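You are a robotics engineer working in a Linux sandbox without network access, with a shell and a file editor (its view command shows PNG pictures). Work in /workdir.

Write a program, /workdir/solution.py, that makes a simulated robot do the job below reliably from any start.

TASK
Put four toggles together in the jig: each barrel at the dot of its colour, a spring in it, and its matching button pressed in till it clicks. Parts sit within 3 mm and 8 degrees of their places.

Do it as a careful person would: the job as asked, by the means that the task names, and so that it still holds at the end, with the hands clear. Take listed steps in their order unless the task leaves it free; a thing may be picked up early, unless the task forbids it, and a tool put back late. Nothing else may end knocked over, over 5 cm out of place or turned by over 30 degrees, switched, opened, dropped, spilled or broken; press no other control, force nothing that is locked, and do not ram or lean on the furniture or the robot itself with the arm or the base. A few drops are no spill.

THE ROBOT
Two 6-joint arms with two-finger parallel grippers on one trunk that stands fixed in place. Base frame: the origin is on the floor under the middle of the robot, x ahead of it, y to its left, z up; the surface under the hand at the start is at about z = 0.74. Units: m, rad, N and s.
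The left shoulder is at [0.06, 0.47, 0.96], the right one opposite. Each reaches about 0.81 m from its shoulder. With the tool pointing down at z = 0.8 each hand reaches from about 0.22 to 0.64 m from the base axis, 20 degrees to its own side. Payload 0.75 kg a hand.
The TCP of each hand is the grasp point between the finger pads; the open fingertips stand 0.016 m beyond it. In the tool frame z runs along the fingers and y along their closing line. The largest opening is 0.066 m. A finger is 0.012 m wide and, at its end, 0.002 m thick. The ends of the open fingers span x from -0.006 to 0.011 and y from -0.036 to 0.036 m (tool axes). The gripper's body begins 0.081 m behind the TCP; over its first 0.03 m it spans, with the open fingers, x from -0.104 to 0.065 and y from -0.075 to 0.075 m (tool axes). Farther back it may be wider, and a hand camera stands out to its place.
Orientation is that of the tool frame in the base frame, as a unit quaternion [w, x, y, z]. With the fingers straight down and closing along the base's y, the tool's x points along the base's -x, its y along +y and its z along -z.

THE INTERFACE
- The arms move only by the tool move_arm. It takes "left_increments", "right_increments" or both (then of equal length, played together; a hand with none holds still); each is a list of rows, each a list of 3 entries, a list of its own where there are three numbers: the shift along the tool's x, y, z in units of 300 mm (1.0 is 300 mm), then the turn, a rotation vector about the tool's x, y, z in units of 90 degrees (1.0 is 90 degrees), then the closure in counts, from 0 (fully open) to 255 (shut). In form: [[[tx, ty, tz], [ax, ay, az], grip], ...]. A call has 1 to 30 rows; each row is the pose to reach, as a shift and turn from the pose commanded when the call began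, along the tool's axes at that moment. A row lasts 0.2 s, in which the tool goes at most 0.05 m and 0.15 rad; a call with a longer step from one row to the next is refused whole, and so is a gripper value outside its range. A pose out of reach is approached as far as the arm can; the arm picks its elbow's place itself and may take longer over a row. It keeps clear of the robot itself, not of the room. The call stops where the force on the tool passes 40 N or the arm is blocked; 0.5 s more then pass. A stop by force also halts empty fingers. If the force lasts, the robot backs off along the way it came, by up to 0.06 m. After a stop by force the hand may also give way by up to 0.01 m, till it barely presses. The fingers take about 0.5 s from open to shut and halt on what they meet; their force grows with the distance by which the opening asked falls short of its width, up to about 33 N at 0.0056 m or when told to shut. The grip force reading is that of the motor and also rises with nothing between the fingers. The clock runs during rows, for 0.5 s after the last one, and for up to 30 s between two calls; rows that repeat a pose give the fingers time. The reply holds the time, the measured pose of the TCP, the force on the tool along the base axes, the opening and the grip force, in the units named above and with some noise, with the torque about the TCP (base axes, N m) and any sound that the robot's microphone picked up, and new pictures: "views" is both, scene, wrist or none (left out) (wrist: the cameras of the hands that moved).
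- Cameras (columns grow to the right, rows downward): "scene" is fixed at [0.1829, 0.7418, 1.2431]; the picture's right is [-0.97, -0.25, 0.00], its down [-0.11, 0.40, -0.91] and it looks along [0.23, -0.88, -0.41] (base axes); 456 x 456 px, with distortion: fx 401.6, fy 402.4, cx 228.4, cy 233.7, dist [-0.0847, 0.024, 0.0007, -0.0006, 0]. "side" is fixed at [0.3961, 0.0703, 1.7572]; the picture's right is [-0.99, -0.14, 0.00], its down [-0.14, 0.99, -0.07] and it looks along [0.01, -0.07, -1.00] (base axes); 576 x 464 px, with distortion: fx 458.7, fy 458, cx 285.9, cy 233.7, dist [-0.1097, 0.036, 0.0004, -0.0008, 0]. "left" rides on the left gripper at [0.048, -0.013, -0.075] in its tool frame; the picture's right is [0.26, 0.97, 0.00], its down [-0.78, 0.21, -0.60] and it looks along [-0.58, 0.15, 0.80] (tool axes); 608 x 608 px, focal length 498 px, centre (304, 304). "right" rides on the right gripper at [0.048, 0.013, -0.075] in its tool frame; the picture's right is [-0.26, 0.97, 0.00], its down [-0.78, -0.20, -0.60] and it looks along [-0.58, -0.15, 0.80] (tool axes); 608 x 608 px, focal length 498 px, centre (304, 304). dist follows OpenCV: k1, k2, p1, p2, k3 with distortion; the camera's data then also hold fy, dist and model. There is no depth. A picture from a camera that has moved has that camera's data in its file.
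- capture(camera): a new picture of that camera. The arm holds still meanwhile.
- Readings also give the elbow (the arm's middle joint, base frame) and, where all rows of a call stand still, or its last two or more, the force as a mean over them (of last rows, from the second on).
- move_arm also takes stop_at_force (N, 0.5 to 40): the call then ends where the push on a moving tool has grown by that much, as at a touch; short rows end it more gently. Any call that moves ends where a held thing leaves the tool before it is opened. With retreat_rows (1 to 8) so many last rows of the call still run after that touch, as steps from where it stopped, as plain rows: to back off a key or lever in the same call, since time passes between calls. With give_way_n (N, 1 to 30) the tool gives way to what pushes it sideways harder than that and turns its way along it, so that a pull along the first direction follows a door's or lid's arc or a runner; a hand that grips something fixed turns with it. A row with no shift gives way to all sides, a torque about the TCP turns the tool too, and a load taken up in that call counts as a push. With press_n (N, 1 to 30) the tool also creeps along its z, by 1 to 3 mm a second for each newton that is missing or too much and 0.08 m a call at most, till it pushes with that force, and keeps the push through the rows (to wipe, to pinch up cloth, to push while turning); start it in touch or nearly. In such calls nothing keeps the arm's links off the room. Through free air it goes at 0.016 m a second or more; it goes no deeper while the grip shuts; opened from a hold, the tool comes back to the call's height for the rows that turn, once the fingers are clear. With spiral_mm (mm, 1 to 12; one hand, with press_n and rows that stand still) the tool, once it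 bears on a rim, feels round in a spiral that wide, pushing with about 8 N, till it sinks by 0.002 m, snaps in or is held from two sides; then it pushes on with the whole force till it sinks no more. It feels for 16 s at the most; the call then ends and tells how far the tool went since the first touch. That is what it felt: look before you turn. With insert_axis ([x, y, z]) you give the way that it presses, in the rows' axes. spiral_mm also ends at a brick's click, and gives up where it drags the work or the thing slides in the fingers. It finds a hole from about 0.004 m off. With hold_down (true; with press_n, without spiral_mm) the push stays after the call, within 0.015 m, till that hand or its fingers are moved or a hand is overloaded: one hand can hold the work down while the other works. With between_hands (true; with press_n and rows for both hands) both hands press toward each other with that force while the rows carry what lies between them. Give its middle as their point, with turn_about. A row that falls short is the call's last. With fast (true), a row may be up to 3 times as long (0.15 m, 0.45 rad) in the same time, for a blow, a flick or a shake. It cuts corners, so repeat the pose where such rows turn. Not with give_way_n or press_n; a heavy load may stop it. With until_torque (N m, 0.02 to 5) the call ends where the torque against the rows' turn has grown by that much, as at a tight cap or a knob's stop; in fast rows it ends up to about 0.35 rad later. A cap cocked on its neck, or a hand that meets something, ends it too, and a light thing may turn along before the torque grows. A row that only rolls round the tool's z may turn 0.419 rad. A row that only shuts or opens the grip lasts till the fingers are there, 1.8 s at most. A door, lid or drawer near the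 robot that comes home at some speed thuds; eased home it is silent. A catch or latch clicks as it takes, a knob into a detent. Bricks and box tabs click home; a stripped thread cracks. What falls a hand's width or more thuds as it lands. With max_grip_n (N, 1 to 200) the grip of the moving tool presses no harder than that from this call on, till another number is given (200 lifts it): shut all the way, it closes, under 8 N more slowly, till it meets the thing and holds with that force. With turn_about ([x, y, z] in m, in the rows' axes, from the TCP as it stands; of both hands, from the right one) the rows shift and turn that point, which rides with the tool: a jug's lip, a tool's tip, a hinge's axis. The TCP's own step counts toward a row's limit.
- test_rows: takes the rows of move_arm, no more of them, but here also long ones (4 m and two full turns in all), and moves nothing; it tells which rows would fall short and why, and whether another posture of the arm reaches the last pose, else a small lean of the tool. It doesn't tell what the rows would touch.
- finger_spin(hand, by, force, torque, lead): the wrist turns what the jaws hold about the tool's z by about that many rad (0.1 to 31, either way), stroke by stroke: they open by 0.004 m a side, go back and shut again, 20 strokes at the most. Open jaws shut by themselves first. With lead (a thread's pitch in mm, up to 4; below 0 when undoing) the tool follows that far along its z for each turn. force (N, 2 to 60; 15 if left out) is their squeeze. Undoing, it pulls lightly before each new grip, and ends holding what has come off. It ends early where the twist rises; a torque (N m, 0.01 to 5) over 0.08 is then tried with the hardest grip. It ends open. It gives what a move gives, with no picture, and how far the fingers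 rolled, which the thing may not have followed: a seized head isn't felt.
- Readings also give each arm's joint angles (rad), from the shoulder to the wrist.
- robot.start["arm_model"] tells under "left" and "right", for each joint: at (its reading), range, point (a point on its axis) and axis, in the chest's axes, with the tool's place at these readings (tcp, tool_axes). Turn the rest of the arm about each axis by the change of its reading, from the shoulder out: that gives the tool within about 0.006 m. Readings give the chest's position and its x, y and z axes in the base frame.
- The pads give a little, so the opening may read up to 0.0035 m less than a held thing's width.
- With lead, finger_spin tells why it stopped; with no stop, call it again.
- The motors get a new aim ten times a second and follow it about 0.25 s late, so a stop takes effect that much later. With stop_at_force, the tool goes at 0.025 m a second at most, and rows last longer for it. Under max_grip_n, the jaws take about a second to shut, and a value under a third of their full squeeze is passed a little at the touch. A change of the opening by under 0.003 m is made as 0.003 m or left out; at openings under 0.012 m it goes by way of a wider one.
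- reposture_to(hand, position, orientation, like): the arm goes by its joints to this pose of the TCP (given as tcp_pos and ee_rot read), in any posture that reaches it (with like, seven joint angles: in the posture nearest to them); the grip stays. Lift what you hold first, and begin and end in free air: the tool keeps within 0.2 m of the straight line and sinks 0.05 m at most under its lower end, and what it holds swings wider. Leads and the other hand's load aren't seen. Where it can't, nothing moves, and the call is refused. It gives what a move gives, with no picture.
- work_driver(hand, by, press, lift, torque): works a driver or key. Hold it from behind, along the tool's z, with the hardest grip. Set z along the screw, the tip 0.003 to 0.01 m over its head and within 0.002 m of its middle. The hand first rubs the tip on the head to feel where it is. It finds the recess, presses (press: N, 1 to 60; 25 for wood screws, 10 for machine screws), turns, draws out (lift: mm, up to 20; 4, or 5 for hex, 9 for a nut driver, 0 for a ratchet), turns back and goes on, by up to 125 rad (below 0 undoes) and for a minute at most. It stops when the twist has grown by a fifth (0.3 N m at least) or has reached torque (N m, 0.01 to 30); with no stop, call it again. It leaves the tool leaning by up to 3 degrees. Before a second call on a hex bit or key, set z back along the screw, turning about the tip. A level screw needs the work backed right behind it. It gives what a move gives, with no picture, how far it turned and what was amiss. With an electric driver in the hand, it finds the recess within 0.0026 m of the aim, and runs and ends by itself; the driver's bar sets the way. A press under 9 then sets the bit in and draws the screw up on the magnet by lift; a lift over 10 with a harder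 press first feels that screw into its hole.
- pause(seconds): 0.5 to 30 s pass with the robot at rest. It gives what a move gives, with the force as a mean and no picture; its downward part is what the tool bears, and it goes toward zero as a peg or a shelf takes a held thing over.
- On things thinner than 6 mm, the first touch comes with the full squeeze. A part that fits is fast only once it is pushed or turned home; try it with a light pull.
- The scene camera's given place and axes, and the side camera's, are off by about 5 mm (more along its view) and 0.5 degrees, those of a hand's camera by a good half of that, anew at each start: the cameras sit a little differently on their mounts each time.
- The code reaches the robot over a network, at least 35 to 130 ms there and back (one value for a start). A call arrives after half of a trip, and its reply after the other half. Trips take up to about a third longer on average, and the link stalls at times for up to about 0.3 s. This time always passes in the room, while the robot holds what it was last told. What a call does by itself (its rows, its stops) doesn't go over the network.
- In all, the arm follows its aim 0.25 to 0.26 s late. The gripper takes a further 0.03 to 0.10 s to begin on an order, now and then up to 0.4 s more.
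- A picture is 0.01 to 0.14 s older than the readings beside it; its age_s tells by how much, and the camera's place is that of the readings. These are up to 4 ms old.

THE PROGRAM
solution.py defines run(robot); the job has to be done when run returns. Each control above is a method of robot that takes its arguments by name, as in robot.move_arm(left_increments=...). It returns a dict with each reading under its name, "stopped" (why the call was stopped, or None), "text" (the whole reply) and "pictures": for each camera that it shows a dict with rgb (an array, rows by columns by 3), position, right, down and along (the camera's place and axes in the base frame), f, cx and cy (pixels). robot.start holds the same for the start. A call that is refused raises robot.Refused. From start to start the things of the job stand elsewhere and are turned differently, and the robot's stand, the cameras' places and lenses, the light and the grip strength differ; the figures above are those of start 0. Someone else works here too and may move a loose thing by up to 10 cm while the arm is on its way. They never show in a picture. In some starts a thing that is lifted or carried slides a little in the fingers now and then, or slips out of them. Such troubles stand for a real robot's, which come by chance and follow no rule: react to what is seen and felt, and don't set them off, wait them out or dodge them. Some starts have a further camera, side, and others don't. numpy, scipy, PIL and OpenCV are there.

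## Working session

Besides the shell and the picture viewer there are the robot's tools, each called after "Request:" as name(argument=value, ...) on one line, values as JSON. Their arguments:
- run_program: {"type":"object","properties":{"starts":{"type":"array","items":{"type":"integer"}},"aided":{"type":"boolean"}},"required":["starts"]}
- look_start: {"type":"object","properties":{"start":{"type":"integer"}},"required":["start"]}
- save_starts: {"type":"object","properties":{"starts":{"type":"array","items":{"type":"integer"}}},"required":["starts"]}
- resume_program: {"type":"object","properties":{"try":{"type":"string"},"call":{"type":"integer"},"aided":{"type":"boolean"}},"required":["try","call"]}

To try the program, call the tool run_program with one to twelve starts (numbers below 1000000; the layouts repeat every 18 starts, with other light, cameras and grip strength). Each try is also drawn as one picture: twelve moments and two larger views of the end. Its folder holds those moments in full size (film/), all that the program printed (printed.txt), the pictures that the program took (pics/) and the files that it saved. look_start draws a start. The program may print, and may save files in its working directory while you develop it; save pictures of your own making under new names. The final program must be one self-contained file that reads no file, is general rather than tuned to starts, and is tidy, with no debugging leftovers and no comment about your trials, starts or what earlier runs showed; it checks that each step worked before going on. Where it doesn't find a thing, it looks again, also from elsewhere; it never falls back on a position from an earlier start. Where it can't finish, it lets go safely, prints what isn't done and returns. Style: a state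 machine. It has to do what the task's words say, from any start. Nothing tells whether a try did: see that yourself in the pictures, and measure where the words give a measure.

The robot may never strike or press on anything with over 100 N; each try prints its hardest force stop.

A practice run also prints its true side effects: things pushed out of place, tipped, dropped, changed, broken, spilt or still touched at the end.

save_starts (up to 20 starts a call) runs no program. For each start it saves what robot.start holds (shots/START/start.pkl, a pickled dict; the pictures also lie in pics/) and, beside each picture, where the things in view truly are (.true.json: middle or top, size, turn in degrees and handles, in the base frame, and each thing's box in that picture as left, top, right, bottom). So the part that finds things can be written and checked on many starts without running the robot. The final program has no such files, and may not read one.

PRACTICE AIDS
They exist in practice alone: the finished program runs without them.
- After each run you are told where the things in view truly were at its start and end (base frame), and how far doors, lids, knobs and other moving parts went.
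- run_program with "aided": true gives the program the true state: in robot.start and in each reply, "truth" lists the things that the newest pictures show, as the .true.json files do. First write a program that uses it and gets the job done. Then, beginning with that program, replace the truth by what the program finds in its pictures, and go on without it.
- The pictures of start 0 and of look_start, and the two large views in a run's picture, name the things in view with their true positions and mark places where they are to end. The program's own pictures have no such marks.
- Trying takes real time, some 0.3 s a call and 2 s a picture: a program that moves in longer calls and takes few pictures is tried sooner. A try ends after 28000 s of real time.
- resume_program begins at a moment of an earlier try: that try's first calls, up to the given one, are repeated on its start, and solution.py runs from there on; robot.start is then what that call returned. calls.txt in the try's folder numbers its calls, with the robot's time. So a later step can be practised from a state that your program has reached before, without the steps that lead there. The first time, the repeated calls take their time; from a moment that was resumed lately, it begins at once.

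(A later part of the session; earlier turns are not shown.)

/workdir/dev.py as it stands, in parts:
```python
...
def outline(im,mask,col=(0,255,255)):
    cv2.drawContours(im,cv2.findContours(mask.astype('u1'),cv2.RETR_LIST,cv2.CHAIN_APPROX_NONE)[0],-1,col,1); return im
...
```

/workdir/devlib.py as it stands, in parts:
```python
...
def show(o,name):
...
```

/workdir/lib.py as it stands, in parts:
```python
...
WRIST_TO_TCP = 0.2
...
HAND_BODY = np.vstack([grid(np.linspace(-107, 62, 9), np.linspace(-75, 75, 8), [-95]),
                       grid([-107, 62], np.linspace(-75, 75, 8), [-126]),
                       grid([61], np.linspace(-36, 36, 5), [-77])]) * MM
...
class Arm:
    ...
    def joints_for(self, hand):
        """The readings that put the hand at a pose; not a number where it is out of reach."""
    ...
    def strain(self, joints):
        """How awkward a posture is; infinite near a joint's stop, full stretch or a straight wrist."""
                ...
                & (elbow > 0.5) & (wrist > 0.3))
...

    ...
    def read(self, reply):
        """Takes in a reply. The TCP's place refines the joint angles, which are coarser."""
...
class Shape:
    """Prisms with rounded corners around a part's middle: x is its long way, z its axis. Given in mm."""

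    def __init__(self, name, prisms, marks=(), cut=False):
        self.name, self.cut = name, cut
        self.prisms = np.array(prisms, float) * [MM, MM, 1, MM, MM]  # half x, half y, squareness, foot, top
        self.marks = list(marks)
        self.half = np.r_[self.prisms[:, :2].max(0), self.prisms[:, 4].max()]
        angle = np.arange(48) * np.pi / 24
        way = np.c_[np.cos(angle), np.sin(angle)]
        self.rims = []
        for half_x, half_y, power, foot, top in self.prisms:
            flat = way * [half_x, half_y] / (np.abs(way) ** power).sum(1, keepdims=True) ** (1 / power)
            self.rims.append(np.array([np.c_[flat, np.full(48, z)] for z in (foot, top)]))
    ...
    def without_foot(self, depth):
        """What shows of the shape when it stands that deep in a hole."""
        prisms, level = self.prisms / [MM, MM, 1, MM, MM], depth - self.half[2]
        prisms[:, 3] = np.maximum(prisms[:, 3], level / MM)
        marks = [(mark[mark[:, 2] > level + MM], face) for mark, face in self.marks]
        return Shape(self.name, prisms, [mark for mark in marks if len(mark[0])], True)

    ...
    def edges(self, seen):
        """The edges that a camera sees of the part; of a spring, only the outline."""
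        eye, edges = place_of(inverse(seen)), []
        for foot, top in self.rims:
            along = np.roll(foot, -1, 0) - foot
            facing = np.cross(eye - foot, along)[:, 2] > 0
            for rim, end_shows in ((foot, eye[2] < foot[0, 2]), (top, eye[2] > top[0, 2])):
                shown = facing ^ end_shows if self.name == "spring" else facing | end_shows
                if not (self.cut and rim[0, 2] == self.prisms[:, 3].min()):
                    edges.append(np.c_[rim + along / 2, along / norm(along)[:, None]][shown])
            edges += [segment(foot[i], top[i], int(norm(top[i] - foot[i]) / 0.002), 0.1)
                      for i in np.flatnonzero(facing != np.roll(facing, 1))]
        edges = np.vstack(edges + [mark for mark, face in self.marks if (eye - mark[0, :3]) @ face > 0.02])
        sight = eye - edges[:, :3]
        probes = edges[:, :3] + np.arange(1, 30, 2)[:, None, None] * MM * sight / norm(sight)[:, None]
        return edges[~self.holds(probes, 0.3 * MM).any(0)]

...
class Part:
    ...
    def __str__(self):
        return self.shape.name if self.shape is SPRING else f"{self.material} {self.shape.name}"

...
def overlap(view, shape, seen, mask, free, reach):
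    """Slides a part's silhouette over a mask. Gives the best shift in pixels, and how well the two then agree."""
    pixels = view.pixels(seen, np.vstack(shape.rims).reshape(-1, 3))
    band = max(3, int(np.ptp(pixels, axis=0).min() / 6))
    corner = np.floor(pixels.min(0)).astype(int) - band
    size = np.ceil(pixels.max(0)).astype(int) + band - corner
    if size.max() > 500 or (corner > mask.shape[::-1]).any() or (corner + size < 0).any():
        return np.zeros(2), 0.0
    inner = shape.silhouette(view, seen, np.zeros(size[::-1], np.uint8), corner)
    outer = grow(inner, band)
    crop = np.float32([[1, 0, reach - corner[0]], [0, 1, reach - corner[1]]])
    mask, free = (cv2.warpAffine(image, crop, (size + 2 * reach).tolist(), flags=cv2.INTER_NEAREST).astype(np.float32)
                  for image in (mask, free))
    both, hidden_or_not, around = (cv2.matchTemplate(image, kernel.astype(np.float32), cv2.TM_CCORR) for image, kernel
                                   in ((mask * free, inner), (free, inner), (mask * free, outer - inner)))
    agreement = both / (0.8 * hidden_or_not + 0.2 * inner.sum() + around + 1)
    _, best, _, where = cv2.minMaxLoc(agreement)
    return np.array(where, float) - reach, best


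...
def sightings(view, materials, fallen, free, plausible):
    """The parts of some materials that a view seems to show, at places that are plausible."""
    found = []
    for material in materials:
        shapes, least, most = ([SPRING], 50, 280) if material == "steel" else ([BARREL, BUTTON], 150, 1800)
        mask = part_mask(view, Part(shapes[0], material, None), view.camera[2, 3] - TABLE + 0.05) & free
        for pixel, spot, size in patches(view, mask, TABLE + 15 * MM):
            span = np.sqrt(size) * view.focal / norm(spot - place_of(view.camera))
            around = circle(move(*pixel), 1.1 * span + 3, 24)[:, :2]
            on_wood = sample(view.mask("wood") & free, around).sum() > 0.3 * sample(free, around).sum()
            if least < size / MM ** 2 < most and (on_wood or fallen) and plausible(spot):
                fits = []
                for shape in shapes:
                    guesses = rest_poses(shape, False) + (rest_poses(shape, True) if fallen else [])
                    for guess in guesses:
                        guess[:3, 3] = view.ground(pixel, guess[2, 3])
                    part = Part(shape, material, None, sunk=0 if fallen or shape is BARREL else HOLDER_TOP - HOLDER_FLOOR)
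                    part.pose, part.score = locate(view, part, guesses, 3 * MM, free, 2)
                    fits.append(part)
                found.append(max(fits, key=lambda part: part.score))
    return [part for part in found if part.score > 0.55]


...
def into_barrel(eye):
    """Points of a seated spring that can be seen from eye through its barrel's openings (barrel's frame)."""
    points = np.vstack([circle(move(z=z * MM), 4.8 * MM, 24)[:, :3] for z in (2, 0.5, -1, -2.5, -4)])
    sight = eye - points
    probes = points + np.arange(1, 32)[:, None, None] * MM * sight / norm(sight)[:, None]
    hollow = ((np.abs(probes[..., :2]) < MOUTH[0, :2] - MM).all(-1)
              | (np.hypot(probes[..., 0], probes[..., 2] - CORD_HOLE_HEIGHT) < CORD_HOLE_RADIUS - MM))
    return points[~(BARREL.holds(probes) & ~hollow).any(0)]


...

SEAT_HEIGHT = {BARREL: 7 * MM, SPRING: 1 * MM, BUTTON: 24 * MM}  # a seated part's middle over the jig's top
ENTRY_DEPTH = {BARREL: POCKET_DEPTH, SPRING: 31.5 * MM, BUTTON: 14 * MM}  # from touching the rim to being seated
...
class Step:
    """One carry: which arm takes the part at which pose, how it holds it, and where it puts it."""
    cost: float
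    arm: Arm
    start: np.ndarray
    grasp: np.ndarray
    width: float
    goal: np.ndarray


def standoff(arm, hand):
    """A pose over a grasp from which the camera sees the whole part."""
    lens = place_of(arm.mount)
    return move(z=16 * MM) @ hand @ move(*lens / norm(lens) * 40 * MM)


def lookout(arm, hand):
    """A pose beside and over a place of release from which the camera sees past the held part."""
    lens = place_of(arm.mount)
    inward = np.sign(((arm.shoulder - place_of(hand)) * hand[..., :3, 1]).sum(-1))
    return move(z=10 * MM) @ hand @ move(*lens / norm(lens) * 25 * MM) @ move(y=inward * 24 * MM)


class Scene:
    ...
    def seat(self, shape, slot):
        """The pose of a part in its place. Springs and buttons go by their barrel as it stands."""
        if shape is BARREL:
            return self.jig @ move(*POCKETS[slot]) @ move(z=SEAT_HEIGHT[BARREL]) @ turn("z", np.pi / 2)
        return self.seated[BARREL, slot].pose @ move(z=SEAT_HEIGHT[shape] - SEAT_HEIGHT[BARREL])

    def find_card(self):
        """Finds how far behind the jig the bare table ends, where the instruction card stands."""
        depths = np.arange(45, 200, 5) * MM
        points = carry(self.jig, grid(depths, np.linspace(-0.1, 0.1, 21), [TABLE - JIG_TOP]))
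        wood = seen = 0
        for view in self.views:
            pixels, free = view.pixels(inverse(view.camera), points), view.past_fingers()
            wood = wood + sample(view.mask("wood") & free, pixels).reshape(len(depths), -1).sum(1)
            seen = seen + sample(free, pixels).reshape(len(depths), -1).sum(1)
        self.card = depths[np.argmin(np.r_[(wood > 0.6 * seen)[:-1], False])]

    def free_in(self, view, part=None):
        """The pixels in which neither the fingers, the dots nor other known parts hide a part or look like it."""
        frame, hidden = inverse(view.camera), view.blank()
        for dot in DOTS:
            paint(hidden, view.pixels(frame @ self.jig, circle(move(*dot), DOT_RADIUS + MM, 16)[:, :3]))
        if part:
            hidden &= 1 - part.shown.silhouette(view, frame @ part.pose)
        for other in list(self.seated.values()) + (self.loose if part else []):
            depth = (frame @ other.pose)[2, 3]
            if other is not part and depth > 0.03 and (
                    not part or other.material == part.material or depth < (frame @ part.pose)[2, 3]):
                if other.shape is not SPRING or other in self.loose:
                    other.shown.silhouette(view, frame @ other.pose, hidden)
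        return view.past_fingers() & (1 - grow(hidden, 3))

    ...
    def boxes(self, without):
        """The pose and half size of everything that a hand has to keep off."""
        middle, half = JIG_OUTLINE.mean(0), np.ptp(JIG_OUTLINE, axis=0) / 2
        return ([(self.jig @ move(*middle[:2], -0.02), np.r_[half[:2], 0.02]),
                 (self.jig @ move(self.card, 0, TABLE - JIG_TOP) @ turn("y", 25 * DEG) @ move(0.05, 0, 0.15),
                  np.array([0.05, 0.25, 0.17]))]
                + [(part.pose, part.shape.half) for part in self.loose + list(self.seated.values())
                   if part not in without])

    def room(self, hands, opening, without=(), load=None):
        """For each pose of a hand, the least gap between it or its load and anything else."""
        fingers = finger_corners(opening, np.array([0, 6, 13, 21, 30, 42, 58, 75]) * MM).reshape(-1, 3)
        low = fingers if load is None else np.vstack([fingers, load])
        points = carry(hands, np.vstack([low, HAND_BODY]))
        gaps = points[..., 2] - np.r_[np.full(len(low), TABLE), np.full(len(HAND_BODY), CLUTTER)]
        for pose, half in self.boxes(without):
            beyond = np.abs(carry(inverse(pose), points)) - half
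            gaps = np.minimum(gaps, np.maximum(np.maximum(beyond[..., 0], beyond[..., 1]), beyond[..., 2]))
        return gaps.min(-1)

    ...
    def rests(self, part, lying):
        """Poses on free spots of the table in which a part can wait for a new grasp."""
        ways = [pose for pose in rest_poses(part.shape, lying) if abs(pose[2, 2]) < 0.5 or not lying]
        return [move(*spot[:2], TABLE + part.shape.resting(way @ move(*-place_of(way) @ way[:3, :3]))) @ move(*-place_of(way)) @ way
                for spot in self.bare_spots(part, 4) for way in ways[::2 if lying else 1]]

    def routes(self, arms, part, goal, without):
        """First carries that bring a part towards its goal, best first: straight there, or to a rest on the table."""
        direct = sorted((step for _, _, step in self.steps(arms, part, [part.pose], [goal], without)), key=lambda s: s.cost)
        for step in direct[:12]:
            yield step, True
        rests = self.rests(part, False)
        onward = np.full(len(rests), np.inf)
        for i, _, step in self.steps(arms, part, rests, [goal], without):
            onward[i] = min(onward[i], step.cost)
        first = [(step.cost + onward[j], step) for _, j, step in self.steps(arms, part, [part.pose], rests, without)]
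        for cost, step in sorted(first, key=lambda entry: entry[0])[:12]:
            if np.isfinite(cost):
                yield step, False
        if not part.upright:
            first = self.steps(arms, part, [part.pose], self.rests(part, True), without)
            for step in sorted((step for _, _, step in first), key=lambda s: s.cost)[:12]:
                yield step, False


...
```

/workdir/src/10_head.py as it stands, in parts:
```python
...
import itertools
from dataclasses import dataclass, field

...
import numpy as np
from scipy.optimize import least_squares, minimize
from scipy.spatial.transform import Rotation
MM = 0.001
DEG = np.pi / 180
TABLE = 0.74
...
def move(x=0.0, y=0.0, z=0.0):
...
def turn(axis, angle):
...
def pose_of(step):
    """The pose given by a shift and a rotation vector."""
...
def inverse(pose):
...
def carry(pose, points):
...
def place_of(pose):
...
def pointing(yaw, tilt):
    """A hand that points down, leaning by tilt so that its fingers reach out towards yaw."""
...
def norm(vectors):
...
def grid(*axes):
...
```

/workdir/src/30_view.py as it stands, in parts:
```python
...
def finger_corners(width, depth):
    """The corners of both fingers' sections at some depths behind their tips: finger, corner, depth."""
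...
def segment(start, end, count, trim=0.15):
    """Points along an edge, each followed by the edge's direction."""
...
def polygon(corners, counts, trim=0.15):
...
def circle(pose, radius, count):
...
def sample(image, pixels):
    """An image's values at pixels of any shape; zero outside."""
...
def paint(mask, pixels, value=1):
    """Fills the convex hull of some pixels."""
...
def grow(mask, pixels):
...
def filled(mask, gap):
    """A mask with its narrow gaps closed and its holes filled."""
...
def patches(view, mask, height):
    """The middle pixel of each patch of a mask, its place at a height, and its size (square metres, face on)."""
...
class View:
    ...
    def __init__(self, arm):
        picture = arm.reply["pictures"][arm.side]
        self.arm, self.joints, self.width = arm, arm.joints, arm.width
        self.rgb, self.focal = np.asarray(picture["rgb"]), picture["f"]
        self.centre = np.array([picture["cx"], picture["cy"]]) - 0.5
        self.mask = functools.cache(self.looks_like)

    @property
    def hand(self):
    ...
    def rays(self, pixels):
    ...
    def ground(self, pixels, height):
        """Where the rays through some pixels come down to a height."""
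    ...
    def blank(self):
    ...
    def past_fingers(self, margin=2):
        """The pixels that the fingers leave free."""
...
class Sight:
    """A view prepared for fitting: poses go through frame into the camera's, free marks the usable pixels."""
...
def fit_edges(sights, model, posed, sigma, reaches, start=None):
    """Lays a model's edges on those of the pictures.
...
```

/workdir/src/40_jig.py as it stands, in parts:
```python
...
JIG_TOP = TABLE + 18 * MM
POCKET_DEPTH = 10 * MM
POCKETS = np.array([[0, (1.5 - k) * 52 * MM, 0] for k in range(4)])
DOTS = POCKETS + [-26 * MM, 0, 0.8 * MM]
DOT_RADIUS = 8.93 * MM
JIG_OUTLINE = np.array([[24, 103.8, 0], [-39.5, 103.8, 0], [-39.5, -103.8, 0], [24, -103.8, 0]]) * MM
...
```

```bash
cd /workdir && cp -r src old/src_v1 && cat > src/50_parts.py <<'E'
# ---------------------------------------------------------------- the parts, and finding them

class Shape:
    """Prisms with rounded corners around a part's middle: x is its long way, z its axis.

    Each prism is given in mm by half x, half y, squareness, foot and top. marks are further edges,
    each with the way it faces. A shape that is cut ends in a hole, so that its lowest rim doesn't show.
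    """

    def __init__(self, name, prisms, marks=(), cut=False):
        self.name, self.marks, self.cut = name, list(marks), cut
        self.prisms = np.array(prisms, float) * [MM, MM, 1, MM, MM]
        self.half = np.r_[self.prisms[:, :2].max(0), self.prisms[:, 4].max()]
        angle = np.arange(48) * np.pi / 24
        way = np.c_[np.cos(angle), np.sin(angle)]
        self.rims = []
        for half_x, half_y, power, foot, top in self.prisms:
            flat = way * [half_x, half_y] / (np.abs(way) ** power).sum(1, keepdims=True) ** (1 / power)
            self.rims.append(np.array([np.c_[flat, np.full(48, z)] for z in (foot, top)]))
        self.points = np.reshape(self.rims, (-1, 3))

    @functools.cache
    def without_foot(self, depth):
        """What shows of the shape when it stands that deep in a hole."""
        prisms, level = self.prisms / [MM, MM, 1, MM, MM], self.prisms[:, 3].min() + depth
        prisms[:, 3] = np.maximum(prisms[:, 3], level / MM)
        marks = [(mark[mark[:, 2] > level + MM], face) for mark, face in self.marks]
        return Shape(self.name, prisms, [mark for mark in marks if len(mark[0])], cut=True)

    def silhouette(self, view, seen, mask=None, corner=0):
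        mask = view.blank() if mask is None else mask
        for rims in self.rims:
            paint(mask, view.pixels(seen, rims.reshape(-1, 3)) - corner)
        return mask

    def edges(self, seen):
        """The edges that a camera sees of the part; of a spring, only the outline."""
        eye, edges = place_of(inverse(seen)), []
        for foot, top in self.rims:
            along = np.roll(foot, -1, 0) - foot
            facing = np.cross(eye - foot, along)[:, 2] > 0
            for rim, end_shows in ((foot, eye[2] < foot[0, 2]), (top, eye[2] > top[0, 2])):
                shown = facing ^ end_shows if self.name == "spring" else facing | end_shows
                if not (self.cut and rim[0, 2] == self.prisms[:, 3].min()):
                    edges.append(np.c_[rim + along / 2, along / norm(along)[:, None]][shown])
            edges += [segment(foot[i], top[i], int(norm(top[i] - foot[i]) / 0.002), 0.1)
                      for i in np.flatnonzero(facing != np.roll(facing, 1))]
        edges = np.vstack(edges + [mark for mark, face in self.marks if (eye - mark[0, :3]) @ face > 0.02])
        sight = eye - edges[:, :3]
        probes = edges[:, :3] + np.arange(1, 30, 2)[:, None, None] * MM * sight / norm(sight)[:, None]
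        return edges[~self.holds(probes, 0.3 * MM).any(0)]

    def holds(self, points, inset=0.0):
        inside = False
        for half_x, half_y, power, foot, top in self.prisms:
            inside = inside | (((np.abs(points[..., :2] / [half_x - inset, half_y - inset]) ** power).sum(-1) < 1)
                               & (points[..., 2] > foot + inset) & (points[..., 2] < top - inset))
        return inside

    def resting(self, way, floor):
        """The pose, over the origin, in which the shape rests on a floor when it is turned that way."""
        return move(z=floor - carry(way, self.points)[:, 2].min()) @ way


def cord_holes(half_y, z, radius):
    return [(circle(move(0, side * half_y, z) @ turn("x", np.pi / 2), radius, 16), np.array([0, side, 0]))
            for side in (-1, 1)]


MOUTH = np.array([[9.08, 6.37, 16.9], [-9.08, 6.37, 16.9], [-9.08, -6.37, 16.9], [9.08, -6.37, 16.9]]) * MM
CORD_HOLE_HEIGHT, CORD_HOLE_RADIUS = 9.25 * MM, 4.4 * MM
BARREL = Shape("barrel", [(12.88, 9.42, 3.66, -16.9, 16.9)], [(polygon(MOUTH, (8, 6)), np.array([0, 0, 1]))]
               + cord_holes(9.42 * MM, CORD_HOLE_HEIGHT, CORD_HOLE_RADIUS))
BUTTON = Shape("button", [(11.45, 7.8, 3.76, 5.8, 13.95), (8.57, 5.94, 30, -13.85, 5.8)],
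               cord_holes(5.94 * MM, -2.95 * MM, 4.35 * MM))
SPRING = Shape("spring", [(5.35, 5.35, 2, -8.5, 8.5)])
TOGGLE = Shape("toggle", [(11.45, 7.8, 3.76, 5.8, 13.95), (8.57, 5.94, 30, 0, 5.8), (12.88, 9.42, 3.66, -24.5, 0)],
               cord_holes(9.42 * MM, CORD_HOLE_HEIGHT - 17 * MM, CORD_HOLE_RADIUS), cut=True)
HOLDER_FLOOR = TABLE + 5 * MM
HOLDER_HIDES = {BARREL: 0, SPRING: 2 * MM, BUTTON: 4.5 * MM}


@dataclass(eq=False)
class Part:
    shape: Shape
    material: str
    pose: np.ndarray
    sunk: float = 0.0  # how much of its foot a hole hides
    score: float = 0.0
    sure: bool = True  # whether it is known which way round it lies

    def __str__(self):
        return self.shape.name if self.shape is SPRING else f"{self.material} {self.shape.name}"

    @property
    def place(self):
        return place_of(self.pose)

    @property
    def shown(self):
        return self.shape.without_foot(self.sunk) if self.sunk else self.shape

    @property
    def upright(self):
        return self.pose[2, 2] > 0.95

    def moved(self, place=None, rotation=(0, 0, 0)):
        """A copy at another place, or turned about its middle."""
        place = self.place if place is None else place
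        return replace(self, pose=pose_of(np.r_[place, rotation]) @ move(*-self.place) @ self.pose)

    def mask(self, view):
        """The pixels of a view that are of its material; the gaps between a spring's coils count too."""
        distance = norm(self.place - place_of(view.camera))
        return view.patch_mask(self.material, round(1.3 * MM * view.focal / distance) + 1 if self.shape is SPRING else 1)


def standing(shape):
    """The ways in which a part stands upright."""
    return list(turn("z", np.arange(0, 1 if shape is SPRING else 180, 15) * DEG))


def lying(shape):
    """The ways in which a part lies on its side."""
    tip = (83 if shape is BUTTON else 90) * DEG
    return [turn("z", yaw * DEG) @ turn(axis, tip) for axis in ("x" if shape is SPRING else "xy")
            for yaw in range(0, 180 if shape is SPRING else 360, 15)]


def overlap(view, shape, seen, mask, free, reach):
    """Slides a part's silhouette over a mask. Gives the best shift in pixels, and how well the two then agree."""
    pixels = view.pixels(seen, shape.points)
    band = max(3, int(np.ptp(pixels, axis=0).min() / 6))
    corner = np.floor(pixels.min(0)).astype(int) - band
    size = np.ceil(pixels.max(0)).astype(int) + band - corner
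    if size.max() > 500 or (corner > mask.shape[::-1]).any() or (corner + size < 0).any():
        return np.zeros(2), 0.0
    inner = shape.silhouette(view, seen, np.zeros(size[::-1], np.uint8), corner)
    outer = grow(inner, band)
    crop = np.float32([[1, 0, reach - corner[0]], [0, 1, reach - corner[1]]])
    mask, free = (np.float32(cv2.warpAffine(image, crop, (size + 2 * reach).tolist(), flags=cv2.INTER_NEAREST))
                  for image in (mask, free))
    both, unhidden, around = (cv2.matchTemplate(image, np.float32(kernel), cv2.TM_CCORR) for image, kernel
                              in ((mask * free, inner), (free, inner), (mask * free, outer - inner)))
    _, best, _, where = cv2.minMaxLoc(both / (0.8 * unhidden + 0.2 * inner.sum() + around + 1))
    return np.array(where, float) - reach, best


def sight_of(view, frame, part, free):
    """A view prepared for fitting a part. A spring is fitted to the hull of the wire around its place."""
    if part.shape is not SPRING:
        return Sight(view, frame, free, view.smooth)
    rows, columns = np.nonzero(view.mask("steel") & free & grow(SPRING.silhouette(view, frame @ part.pose), 3))
    hull = paint(view.blank(), np.c_[columns, rows], 100) if len(rows) > 10 else view.blank()
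    return Sight(view, frame, free, cv2.GaussianBlur(np.float32(hull), (0, 0), 1) + 50)


def refine(looks, part, rise=0.15 * MM, lean=0.1 * DEG):
    """Fits a part's edges in some looks (views with their free pixels). Its height and lean give as much as told."""
    sights = [sight_of(view, inverse(view.camera), part, free) for view, free in looks]
    yaw = 1e-4 if part.shape is SPRING and part.upright else 10 * DEG
    spot, way = move(*part.place), move(*-part.place) @ part.pose
    pose, share, _ = fit_edges(sights, part.shown.edges, lambda x: spot @ pose_of(x) @ way,
                               [5 * MM, 5 * MM, rise, lean, lean, yaw], (5, 4, 3, 2))
    agreement = np.mean([overlap(sight.view, part.shown, sight.frame @ pose, part.mask(sight.view), sight.free, 1)[1]
                         for sight in sights])
    return replace(part, pose=pose, score=agreement * (0.6 + 0.4 * share))


def locate(view, free, guesses, reach, keep=1):
    """The best fit in one view of a part that rests as one of the guesses does, and within reach of it."""
    frame, slid = inverse(view.camera), []
    for part in guesses:
        for pixels in (int(reach * view.focal / norm(part.place - place_of(view.camera))), 6):
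            shift, agreement = overlap(view, part.shown, frame @ part.pose, part.mask(view), free, pixels)
            part = part.moved(view.ground(view.pixels(frame, part.place) + shift, part.place[2]))
            if norm(shift) < 6:
                break
        slid.append(replace(part, score=agreement))
    fits = [refine([(view, free)], part) for part in best_first(slid)[:keep] if part.score > 0.4]
    return best_first(fits + [replace(guesses[0], score=0.0)])[0]


def best_first(parts):
    return sorted(parts, key=lambda part: -part.score)


def slide_in_all(looks, part, reach):
    """Slides a part's silhouette in several looks, and puts the part where their lines of sight meet."""
    weights, pulls, agreements = np.eye(3) * 0.01, part.place * 0.01, []
    for view, free in looks:
        camera = view.camera
        seen = inverse(camera) @ part.pose
        shift, agreement = overlap(view, part.shown, seen, part.mask(view), free, reach)
        ray = camera[:3, :3] @ view.rays(view.pixels(seen, np.zeros(3)) + shift)
        across = (np.eye(3) - np.outer(ray, ray) / (ray @ ray)) * agreement
        weights, pulls = weights + across, pulls + across @ place_of(camera)
        agreements.append(agreement)
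    return replace(part.moved(np.linalg.solve(weights, pulls)), score=np.mean(agreements))


def locate_freely(looks, part):
    """The best fit in several looks of a part that may lie, lean or stand in any way near a first guess."""
    part = slide_in_all(looks, slide_in_all(looks, replace(part, sunk=0.0), 70), 20)
    rolls = (0,) if part.shape is SPRING else (0, 45, 90, 135)
    tips = (0, 30, 60, 90) if part.shape is SPRING else (0, 30, 60, 90, 135, 180)
    ways = [turn("z", yaw * DEG) @ turn("x", tip * DEG) @ turn("z", roll * DEG)
            for tip in tips for yaw in (range(0, 360, 24) if tip % 180 else (0, 22)) for roll in rolls]
    fits = []
    for fit in best_first(slide_in_all(looks, replace(part, pose=move(*part.place) @ way), 8) for way in ways)[:6]:
        for angle in np.array([12, 12, 6, 6, 3]) * DEG:
            fit = best_first(slide_in_all(looks, fit.moved(rotation=rotation), 4)
                             for rotation in np.vstack([np.zeros(3), np.eye(3) * angle, np.eye(3) * -angle]))[0]
        fits += [fit, replace(fit, pose=fit.pose @ turn("x", np.pi))][:2 if part.shape is BARREL else 1]
    best = best_first(refine(looks, fit, 2 * MM, 0.5 * DEG if part.shape is SPRING else 4 * DEG) for fit in fits)[0]
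    return replace(best, pose=best.pose @ turn("x", np.pi)) if part.shape is SPRING and best.pose[2, 2] < 0 else best


def sightings(view, free, materials, fallen, plausible):
    """The parts of some materials that a view seems to show, at places that are plausible."""
    found = []
    for material in materials:
        shapes, least, most = ([SPRING], 50, 280) if material == "steel" else ([BARREL, BUTTON], 150, 1800)
        mask = Part(shapes[0], material, move(*view.ground(view.centre - [0, 150], TABLE))).mask(view)
        for pixel, spot, size in patches(view, mask & free, TABLE + 15 * MM):
            span = np.sqrt(size) * view.focal / norm(spot - place_of(view.camera))
            around = circle(move(*pixel), 1.1 * span + 3, 24)[:, :2]
            on_wood = sample(view.mask("wood") & free, around).sum() > 0.3 * sample(free, around).sum()
            if least < size / MM ** 2 < most and plausible(spot, on_wood):
                fits = []
                for shape in shapes:
                    floor = TABLE if shape is BARREL else HOLDER_FLOOR
                    guesses = [Part(shape, material, shape.resting(way, floor), HOLDER_HIDES[shape])
                               for way in standing(shape)]
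                    guesses += [Part(shape, material, shape.resting(way, TABLE), sure=False)
                                for way in lying(shape) if fallen]
                    guesses = [part.moved(view.ground(pixel, part.place[2])) for part in guesses]
                    fits.append(locate(view, free, guesses, 3 * MM, keep=3 if fallen else 2))
                found.append(best_first(fits)[0])
    return [part for part in found if part.score > 0.5]


def alike_near(part, others, distance):
    return [other for other in others if other.material == part.material and norm(other.place - part.place) < distance]


def merge(found):
    """Joins the sightings of the same thing. What was seen well and often scores highest."""
    merged = []
    for part in best_first(found):
        same = alike_near(part, merged, 18 * MM)
        if not same:
            merged.append(part)
        elif same[0].shape is part.shape:
            same[0].score += 0.1 * (part.score - 0.5)
    return merged


def in_fingers(view, part, held):
    """A held part's pose in the hand, sought near the one known so far, and the share of its edges that fit."""
    frame, shape, free = inverse(view.arm.mount), part.shape, view.past_fingers(0)
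    mask = replace(part, pose=view.hand @ held).mask(view)
    down = -MM * view.hand[2, :3] * [1, 0, 1]
    guesses = []
    for pitch in (0, -10, 10, -20, 20):
        guess = turn("y", pitch * DEG) @ held
        shift, agreement = overlap(view, shape, frame @ guess, mask, free, 40)
        slope = np.subtract(*view.pixels(frame, place_of(guess) + [down, 0 * down]))
        slide = np.clip(shift @ slope / (slope @ slope + 1), -8, 8)
        guesses.append((agreement - abs(pitch) * (0.004 if shape is SPRING else 0.002), move(*slide * down) @ guess))
    level = turn("y", np.arctan2(-view.hand[2, 0], -view.hand[2, 2]))
    sigma = np.array([0.2, 0.3, 1, 0.5, 0.5, 0.01] if shape is SPRING else [3, 0.5, 3, 1, 5, 1]) * np.repeat([MM, DEG], 3)
    fits = []
    for _, guess in sorted(guesses, key=lambda entry: -entry[0])[:1 if shape is SPRING else 2]:
        sight = sight_of(view, frame, replace(part, pose=guess), free if shape is SPRING else view.blank() + 1)
        fits.append(fit_edges([sight], shape.edges, lambda x: level @ pose_of(x) @ inverse(level) @ guess,
                              sigma, (7, 5, 3, 2))[:2])
    return max(fits, key=lambda fit: fit[1])


def into_barrel(eye):
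    """Points of a seated spring that can be seen from eye through its barrel's openings (barrel's frame)."""
    points = np.vstack([circle(move(z=z * MM), 4.8 * MM, 24)[:, :3] for z in (2, 0.5, -1, -2.5, -4)])
    sight = eye - points
    probes = points + np.arange(1, 32)[:, None, None] * MM * sight / norm(sight)[:, None]
    hollow = ((np.abs(probes[..., :2]) < MOUTH[0, :2] - MM).all(-1)
              | (np.hypot(probes[..., 0], probes[..., 2] - CORD_HOLE_HEIGHT) < CORD_HOLE_RADIUS - MM))
    return points[~(BARREL.holds(probes) & ~hollow).any(0)]


def steel_share(view, pose, points):
    """The share of colourless, shining pixels at some points of a thing."""
    spots = view.blank()
    for pixel in view.pixels(inverse(view.camera) @ pose, points):
        cv2.circle(spots, pixel.round().astype(int).tolist(), 2, 1, -1)
    logs = view.logs[(spots & view.past_fingers()) > 0]
    return ((np.ptp(logs, axis=1) < 0.55) & (logs.min(1) > np.log(45))).sum() / max(len(logs), 50)


E
python3 - <<'E'
def sub(f,a,b,n=1):
    s=open(f).read(); assert a in s,(f,a); open(f,'w').write(s.replace(a,b) if n==0 else s.replace(a,b,n))
sub('src/10_head.py','import dataclass, field','import dataclass, replace')
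sub('src/10_head.py','least_squares, minimize','least_squares')
V='src/30_view.py'
sub(V,"        self.mask = functools.cache(self.looks_like)\n","""        self.mask = functools.cache(self.looks_like)
        self.patch_mask = functools.cache(lambda material, gap: filled(self.mask(material), gap))
""")
E
cat > src/60_plan.py <<'E'
# ---------------------------------------------------------------- where things are, and how to move them

SEAT_HEIGHT = {BARREL: 7 * MM, SPRING: 1 * MM, BUTTON: 24 * MM}  # a seated part's middle over the jig's top
ENTRY_DEPTH = {BARREL: POCKET_DEPTH, SPRING: 31.5 * MM, BUTTON: 14 * MM}  # from touching the rim to being seated
SPRING_DROP = 23.5 * MM  # a spring is let go this far over its seat, with its lower half in the barrel
FINGER_ROOM = 14 * MM  # how much wider than a part the fingers open
CLUTTER = TABLE + 15 * MM  # flat things of no concern reach this high


@dataclass
class Grasp:
    """The hand's pose in a part's frame, how wide the part is there, and how little the grasp is liked."""
    hand: np.ndarray
    width: float
    cost: float


def grasps_of(*holds):
    """Each hold is the fingers' closing way, their height on the part, its width and a cost; any lean goes."""
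    leans = [*range(-50, 51, 5), -110, -90, -70, 70, 90, 110, -135, 135]
    return [Grasp(move(z=height * MM) @ pointing(yaw * DEG, lean * DEG), width * MM,
                  cost + min(((lean - 18) / 28) ** 2, 1.5 + abs(lean - 18) / 70))
            for yaw, height, width, cost in holds for lean in leans]


GRASPS = {BARREL: grasps_of((90, 9, 26, 0), (0, 1.5, 19.1, 0.5)),
          BUTTON: grasps_of((90, 10, 23, 0), (0, 10, 15.7, 0.5)),
          SPRING: grasps_of((0, 4.5, 10.7, 0))}
HALF_TURNS, ALL_TURNS = turn("z", np.array([0, np.pi])), turn("z", np.arange(24) * 15 * DEG)
SYMMETRIES = {BARREL: HALF_TURNS, BUTTON: HALF_TURNS, SPRING: np.vstack([ALL_TURNS, ALL_TURNS @ turn("x", np.pi)])}


@dataclass
class Step:
    """One carry: which arm takes the part at which pose, how it holds it, and where it puts it."""
    cost: float
    arm: Arm
    grasp: Grasp
    start: np.ndarray
    goal: np.ndarray
    final: bool = False  # whether the goal is the part's place, and not a rest on the table


def cheapest(steps):
    return sorted((step for step in steps if np.isfinite(step.cost)), key=lambda step: step.cost)[:12]


def standoff(arm, hand):
    """A pose over a grasp from which the camera sees the whole part."""
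    lens = place_of(arm.mount)
    return move(z=16 * MM) @ hand @ move(*lens / norm(lens) * 40 * MM)


def lookout(arm, hand):
    """A pose beside and over a place of release from which the camera sees past the held part."""
    lens = place_of(arm.mount)
    inward = np.sign(((arm.shoulder - place_of(hand)) * hand[..., :3, 1]).sum(-1))
    return move(z=10 * MM) @ hand @ move(*lens / norm(lens) * 25 * MM) @ move(y=inward * 24 * MM)


class Scene:
    """The jig, the parts that are seated in it and those that are still loose."""

    def __init__(self, jig, order):
        self.jig, self.order = jig, order
        self.card = 45 * MM
        self.loose, self.seated, self.views = [], {}, []

    def material(self, shape, slot):
        return "steel" if shape is SPRING else self.order[slot]

    def seat(self, shape, slot):
        """The pose of a part in its place. Springs and buttons go by their barrel as it stands."""
        if shape is BARREL:
            return self.jig @ move(*POCKETS[slot]) @ move(z=SEAT_HEIGHT[BARREL]) @ turn("z", np.pi / 2)
        return self.seated[BARREL, slot].pose @ move(z=SEAT_HEIGHT[shape] - SEAT_HEIGHT[BARREL])

    def on_jig(self, spot, margin=5 * MM):
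        x, y, _ = carry(inverse(self.jig), spot)
        back, side, front = JIG_OUTLINE[0, 0], JIG_OUTLINE[0, 1] + 25 * MM, JIG_OUTLINE[1, 0]
        return front - margin < x < back + margin and abs(y) < side + margin

    def free_in(self, view, part=None, own=()):
        """The pixels in which neither the fingers, the dots nor other known parts hide a part or look like it."""
        frame, hidden = inverse(view.camera), view.blank()
        for dot in DOTS:
            paint(hidden, view.pixels(frame @ self.jig, circle(move(*dot), DOT_RADIUS + MM, 16)[:, :3]))
        others = [other for other in self.seated.values() if other.shape is not SPRING]
        if part:
            hidden &= 1 - part.shown.silhouette(view, frame @ part.pose)
            others = [other for other in others + self.loose if other is not part and other not in own and (
                other.material == part.material or (frame @ other.pose)[2, 3] < (frame @ part.pose)[2, 3])]
        for other in others:
            if (frame @ other.pose)[2, 3] > 0.03:
                other.shown.silhouette(view, frame @ other.pose, hidden)
        return view.past_fingers() & (1 - grow(hidden, 3))

    def find_card(self):
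        """Finds how far behind the jig the bare table ends, where the instruction card stands."""
        depths = np.arange(45, 200, 5) * MM
        points = carry(self.jig, grid(depths, np.linspace(-0.1, 0.1, 21), [TABLE - JIG_TOP]))
        wood = seen = 0
        for view in self.views:
            pixels, free = view.pixels(inverse(view.camera), points), view.past_fingers()
            wood = wood + sample(view.mask("wood") & free, pixels).reshape(len(depths), -1).sum(1)
            seen = seen + sample(free, pixels).reshape(len(depths), -1).sum(1)
        self.card = depths[np.argmin(np.r_[(wood > 0.6 * seen)[:-1], False])]

    def boxes(self, without):
        """The pose and half size of everything that a hand has to keep off."""
        middle, half = JIG_OUTLINE.mean(0), np.ptp(JIG_OUTLINE, axis=0) / 2
        card = self.jig @ move(self.card, 0, TABLE - JIG_TOP) @ turn("y", 25 * DEG) @ move(0.05, 0, 0.15)
        return ([(self.jig @ move(*middle[:2], -0.02), np.r_[half[:2], 0.02]), (card, np.array([0.05, 0.25, 0.17]))]
                + [(part.pose, part.shape.half) for part in self.loose + list(self.seated.values())
                   if part not in without])

    def room(self, hands, opening, without=(), load=None, floor=TABLE):
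        """For each pose of a hand, the least gap between it or its load and anything else."""
        fingers = finger_corners(opening, np.array([0, 6, 13, 21, 30, 42, 58, 75]) * MM).reshape(-1, 3)
        low = fingers if load is None else np.vstack([fingers, load])
        points = carry(hands, np.vstack([low, HAND_BODY]))
        gaps = points[..., 2] - np.r_[np.full(len(low), floor), np.full(len(HAND_BODY), max(floor, CLUTTER))]
        for pose, half in self.boxes(without):
            beyond = np.abs(carry(inverse(pose), points)) - half
            gaps = np.minimum(gaps, np.maximum(np.maximum(beyond[..., 0], beyond[..., 1]), beyond[..., 2]))
        return gaps.min(-1)

    def hand_costs(self, arm, hands, width, without):
        """How hard it is for an arm to take or leave a part with its hand at some poses."""
        costs = np.where(hands[:, 2, 2] < -0.55, arm.strain(arm.joints_for(hands)), np.inf)
        for other in (move(z=30 * MM) @ hands, standoff(arm, hands), lookout(arm, hands)):
            costs = costs + 0.1 * arm.strain(arm.joints_for(other))
        fine = np.isfinite(costs)
        if fine.any():
            gap = np.minimum(self.room(hands[fine], width + FINGER_ROOM, without),
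                             self.room(standoff(arm, hands[fine]), width + FINGER_ROOM, without) - 4 * MM)
            wrist = place_of(hands[fine] @ move(z=-WRIST_TO_TCP))
            costs[fine] += (np.where(gap > 0.5 * MM, np.maximum(0, 1 - gap / (7 * MM)) * 2, np.inf)
                            + np.maximum(0, 0.24 - wrist[:, 0]) * 10)
        return costs

    def best_turns(self, arm, shape, grasp, poses, without):
        """For each pose of a part, the one of its like poses that is easiest with a grasp, and what that costs."""
        alike = np.array(poses)[:, None] @ SYMMETRIES[shape]
        costs = self.hand_costs(arm, alike.reshape(-1, 4, 4) @ grasp.hand, grasp.width, without)
        costs = costs.reshape(alike.shape[:2])
        if shape is SPRING:
            over_barrel = alike[..., 2, 3] > JIG_TOP + SPRING_DROP
            costs += 0.8 * np.abs(alike[..., :3, 0] @ self.jig[:3, 0]) * over_barrel
        return alike[np.arange(len(alike)), costs.argmin(1)], costs.min(1)

    def steps(self, arms, shape, starts, goals, without):
        """Each possible carry from a start to a goal, with the numbers of the two."""
        for arm, grasp in itertools.product(arms if starts and goals else [], GRASPS[shape]):
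            firsts, taking = self.best_turns(arm, shape, grasp, starts, without)
            if np.isfinite(taking).any():
                lasts, leaving = self.best_turns(arm, shape, grasp, goals, without)
                for i, j in np.argwhere(np.isfinite(taking[:, None] + leaving)):
                    yield i, j, Step(taking[i] + leaving[j] + grasp.cost, arm, grasp, firsts[i], lasts[j])

    def bare(self, spot):
        """Whether most of the views that show a spot show bare table around it."""
        around = np.vstack([circle(move(*spot), radius * MM, int(4 * radius)) for radius in np.arange(1, 30, 1.5)])
        verdicts = []
        for view in self.views:
            pixels = view.pixels(inverse(view.camera), around[:, :3])
            pixels = pixels[sample(view.past_fingers(6), pixels) > 0]
            if len(pixels) > 0.6 * len(around) and norm(spot - place_of(view.camera)) < 0.5:
                contrast = sum(norm(sample(view.logs, pixels + step) - sample(view.logs, pixels - step))
                               for step in np.eye(2) * 1.5)
                verdicts.append(sample(view.mask("wood"), pixels).mean() > 0.96 and np.percentile(contrast, 98) < 0.25)
        return sum(verdicts) > 0.5 * len(verdicts)

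    def rests(self, part, ways):
        """Poses on free spots of the table in which a part can wait for a new grasp."""
        spots = grid(np.arange(0.3, 0.53, 0.02), np.arange(-0.24, 0.21, 0.02), [TABLE])
        taken, chosen = [other.place for other in self.loose if other is not part], []
        for spot in sorted(spots, key=lambda spot: norm(spot[:2] - [0.36, 0])):
            apart = all(norm((other - spot)[:2]) > 45 * MM for other in taken + chosen)
            if len(chosen) < 4 and apart and not self.on_jig(spot, 35 * MM) and self.bare(spot):
                chosen.append(spot)
        return [move(*spot[:2]) @ part.shape.resting(way, TABLE) for spot in chosen for way in ways]

    def onward_costs(self, arms, shape, rests, goal, without):
        costs = np.full(len(rests), np.inf)
        for i, _, step in self.steps(arms, shape, rests, [goal], without):
            costs[i] = min(costs[i], step.cost)
        return costs

    def routes(self, arms, part, goal, without):
        """First carries that bring a part towards its goal, best first: straight there, or to a rest on the table."""
        shape = part.shape
        direct = cheapest(replace(step, final=True) for *_, step in self.steps(arms, shape, [part.pose], [goal], without))
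        yield from (step for step in direct if step.cost < 2.5)
        rests = self.rests(part, standing(shape))
        onward = self.onward_costs(arms, shape, rests, goal, without) + 1
        yield from cheapest(direct + [replace(step, cost=step.cost + onward[j])
                                      for _, j, step in self.steps(arms, shape, [part.pose], rests, without)])
        if not part.upright:
            sides = self.rests(part, lying(shape)[::2])
            onward = self.onward_costs(arms, shape, sides, rests[0], without) if rests else []
            yield from cheapest(replace(step, cost=step.cost + onward[j])
                                for _, j, step in self.steps(arms, shape, [part.pose], sides, without))


E
```

```text
(no output)
```

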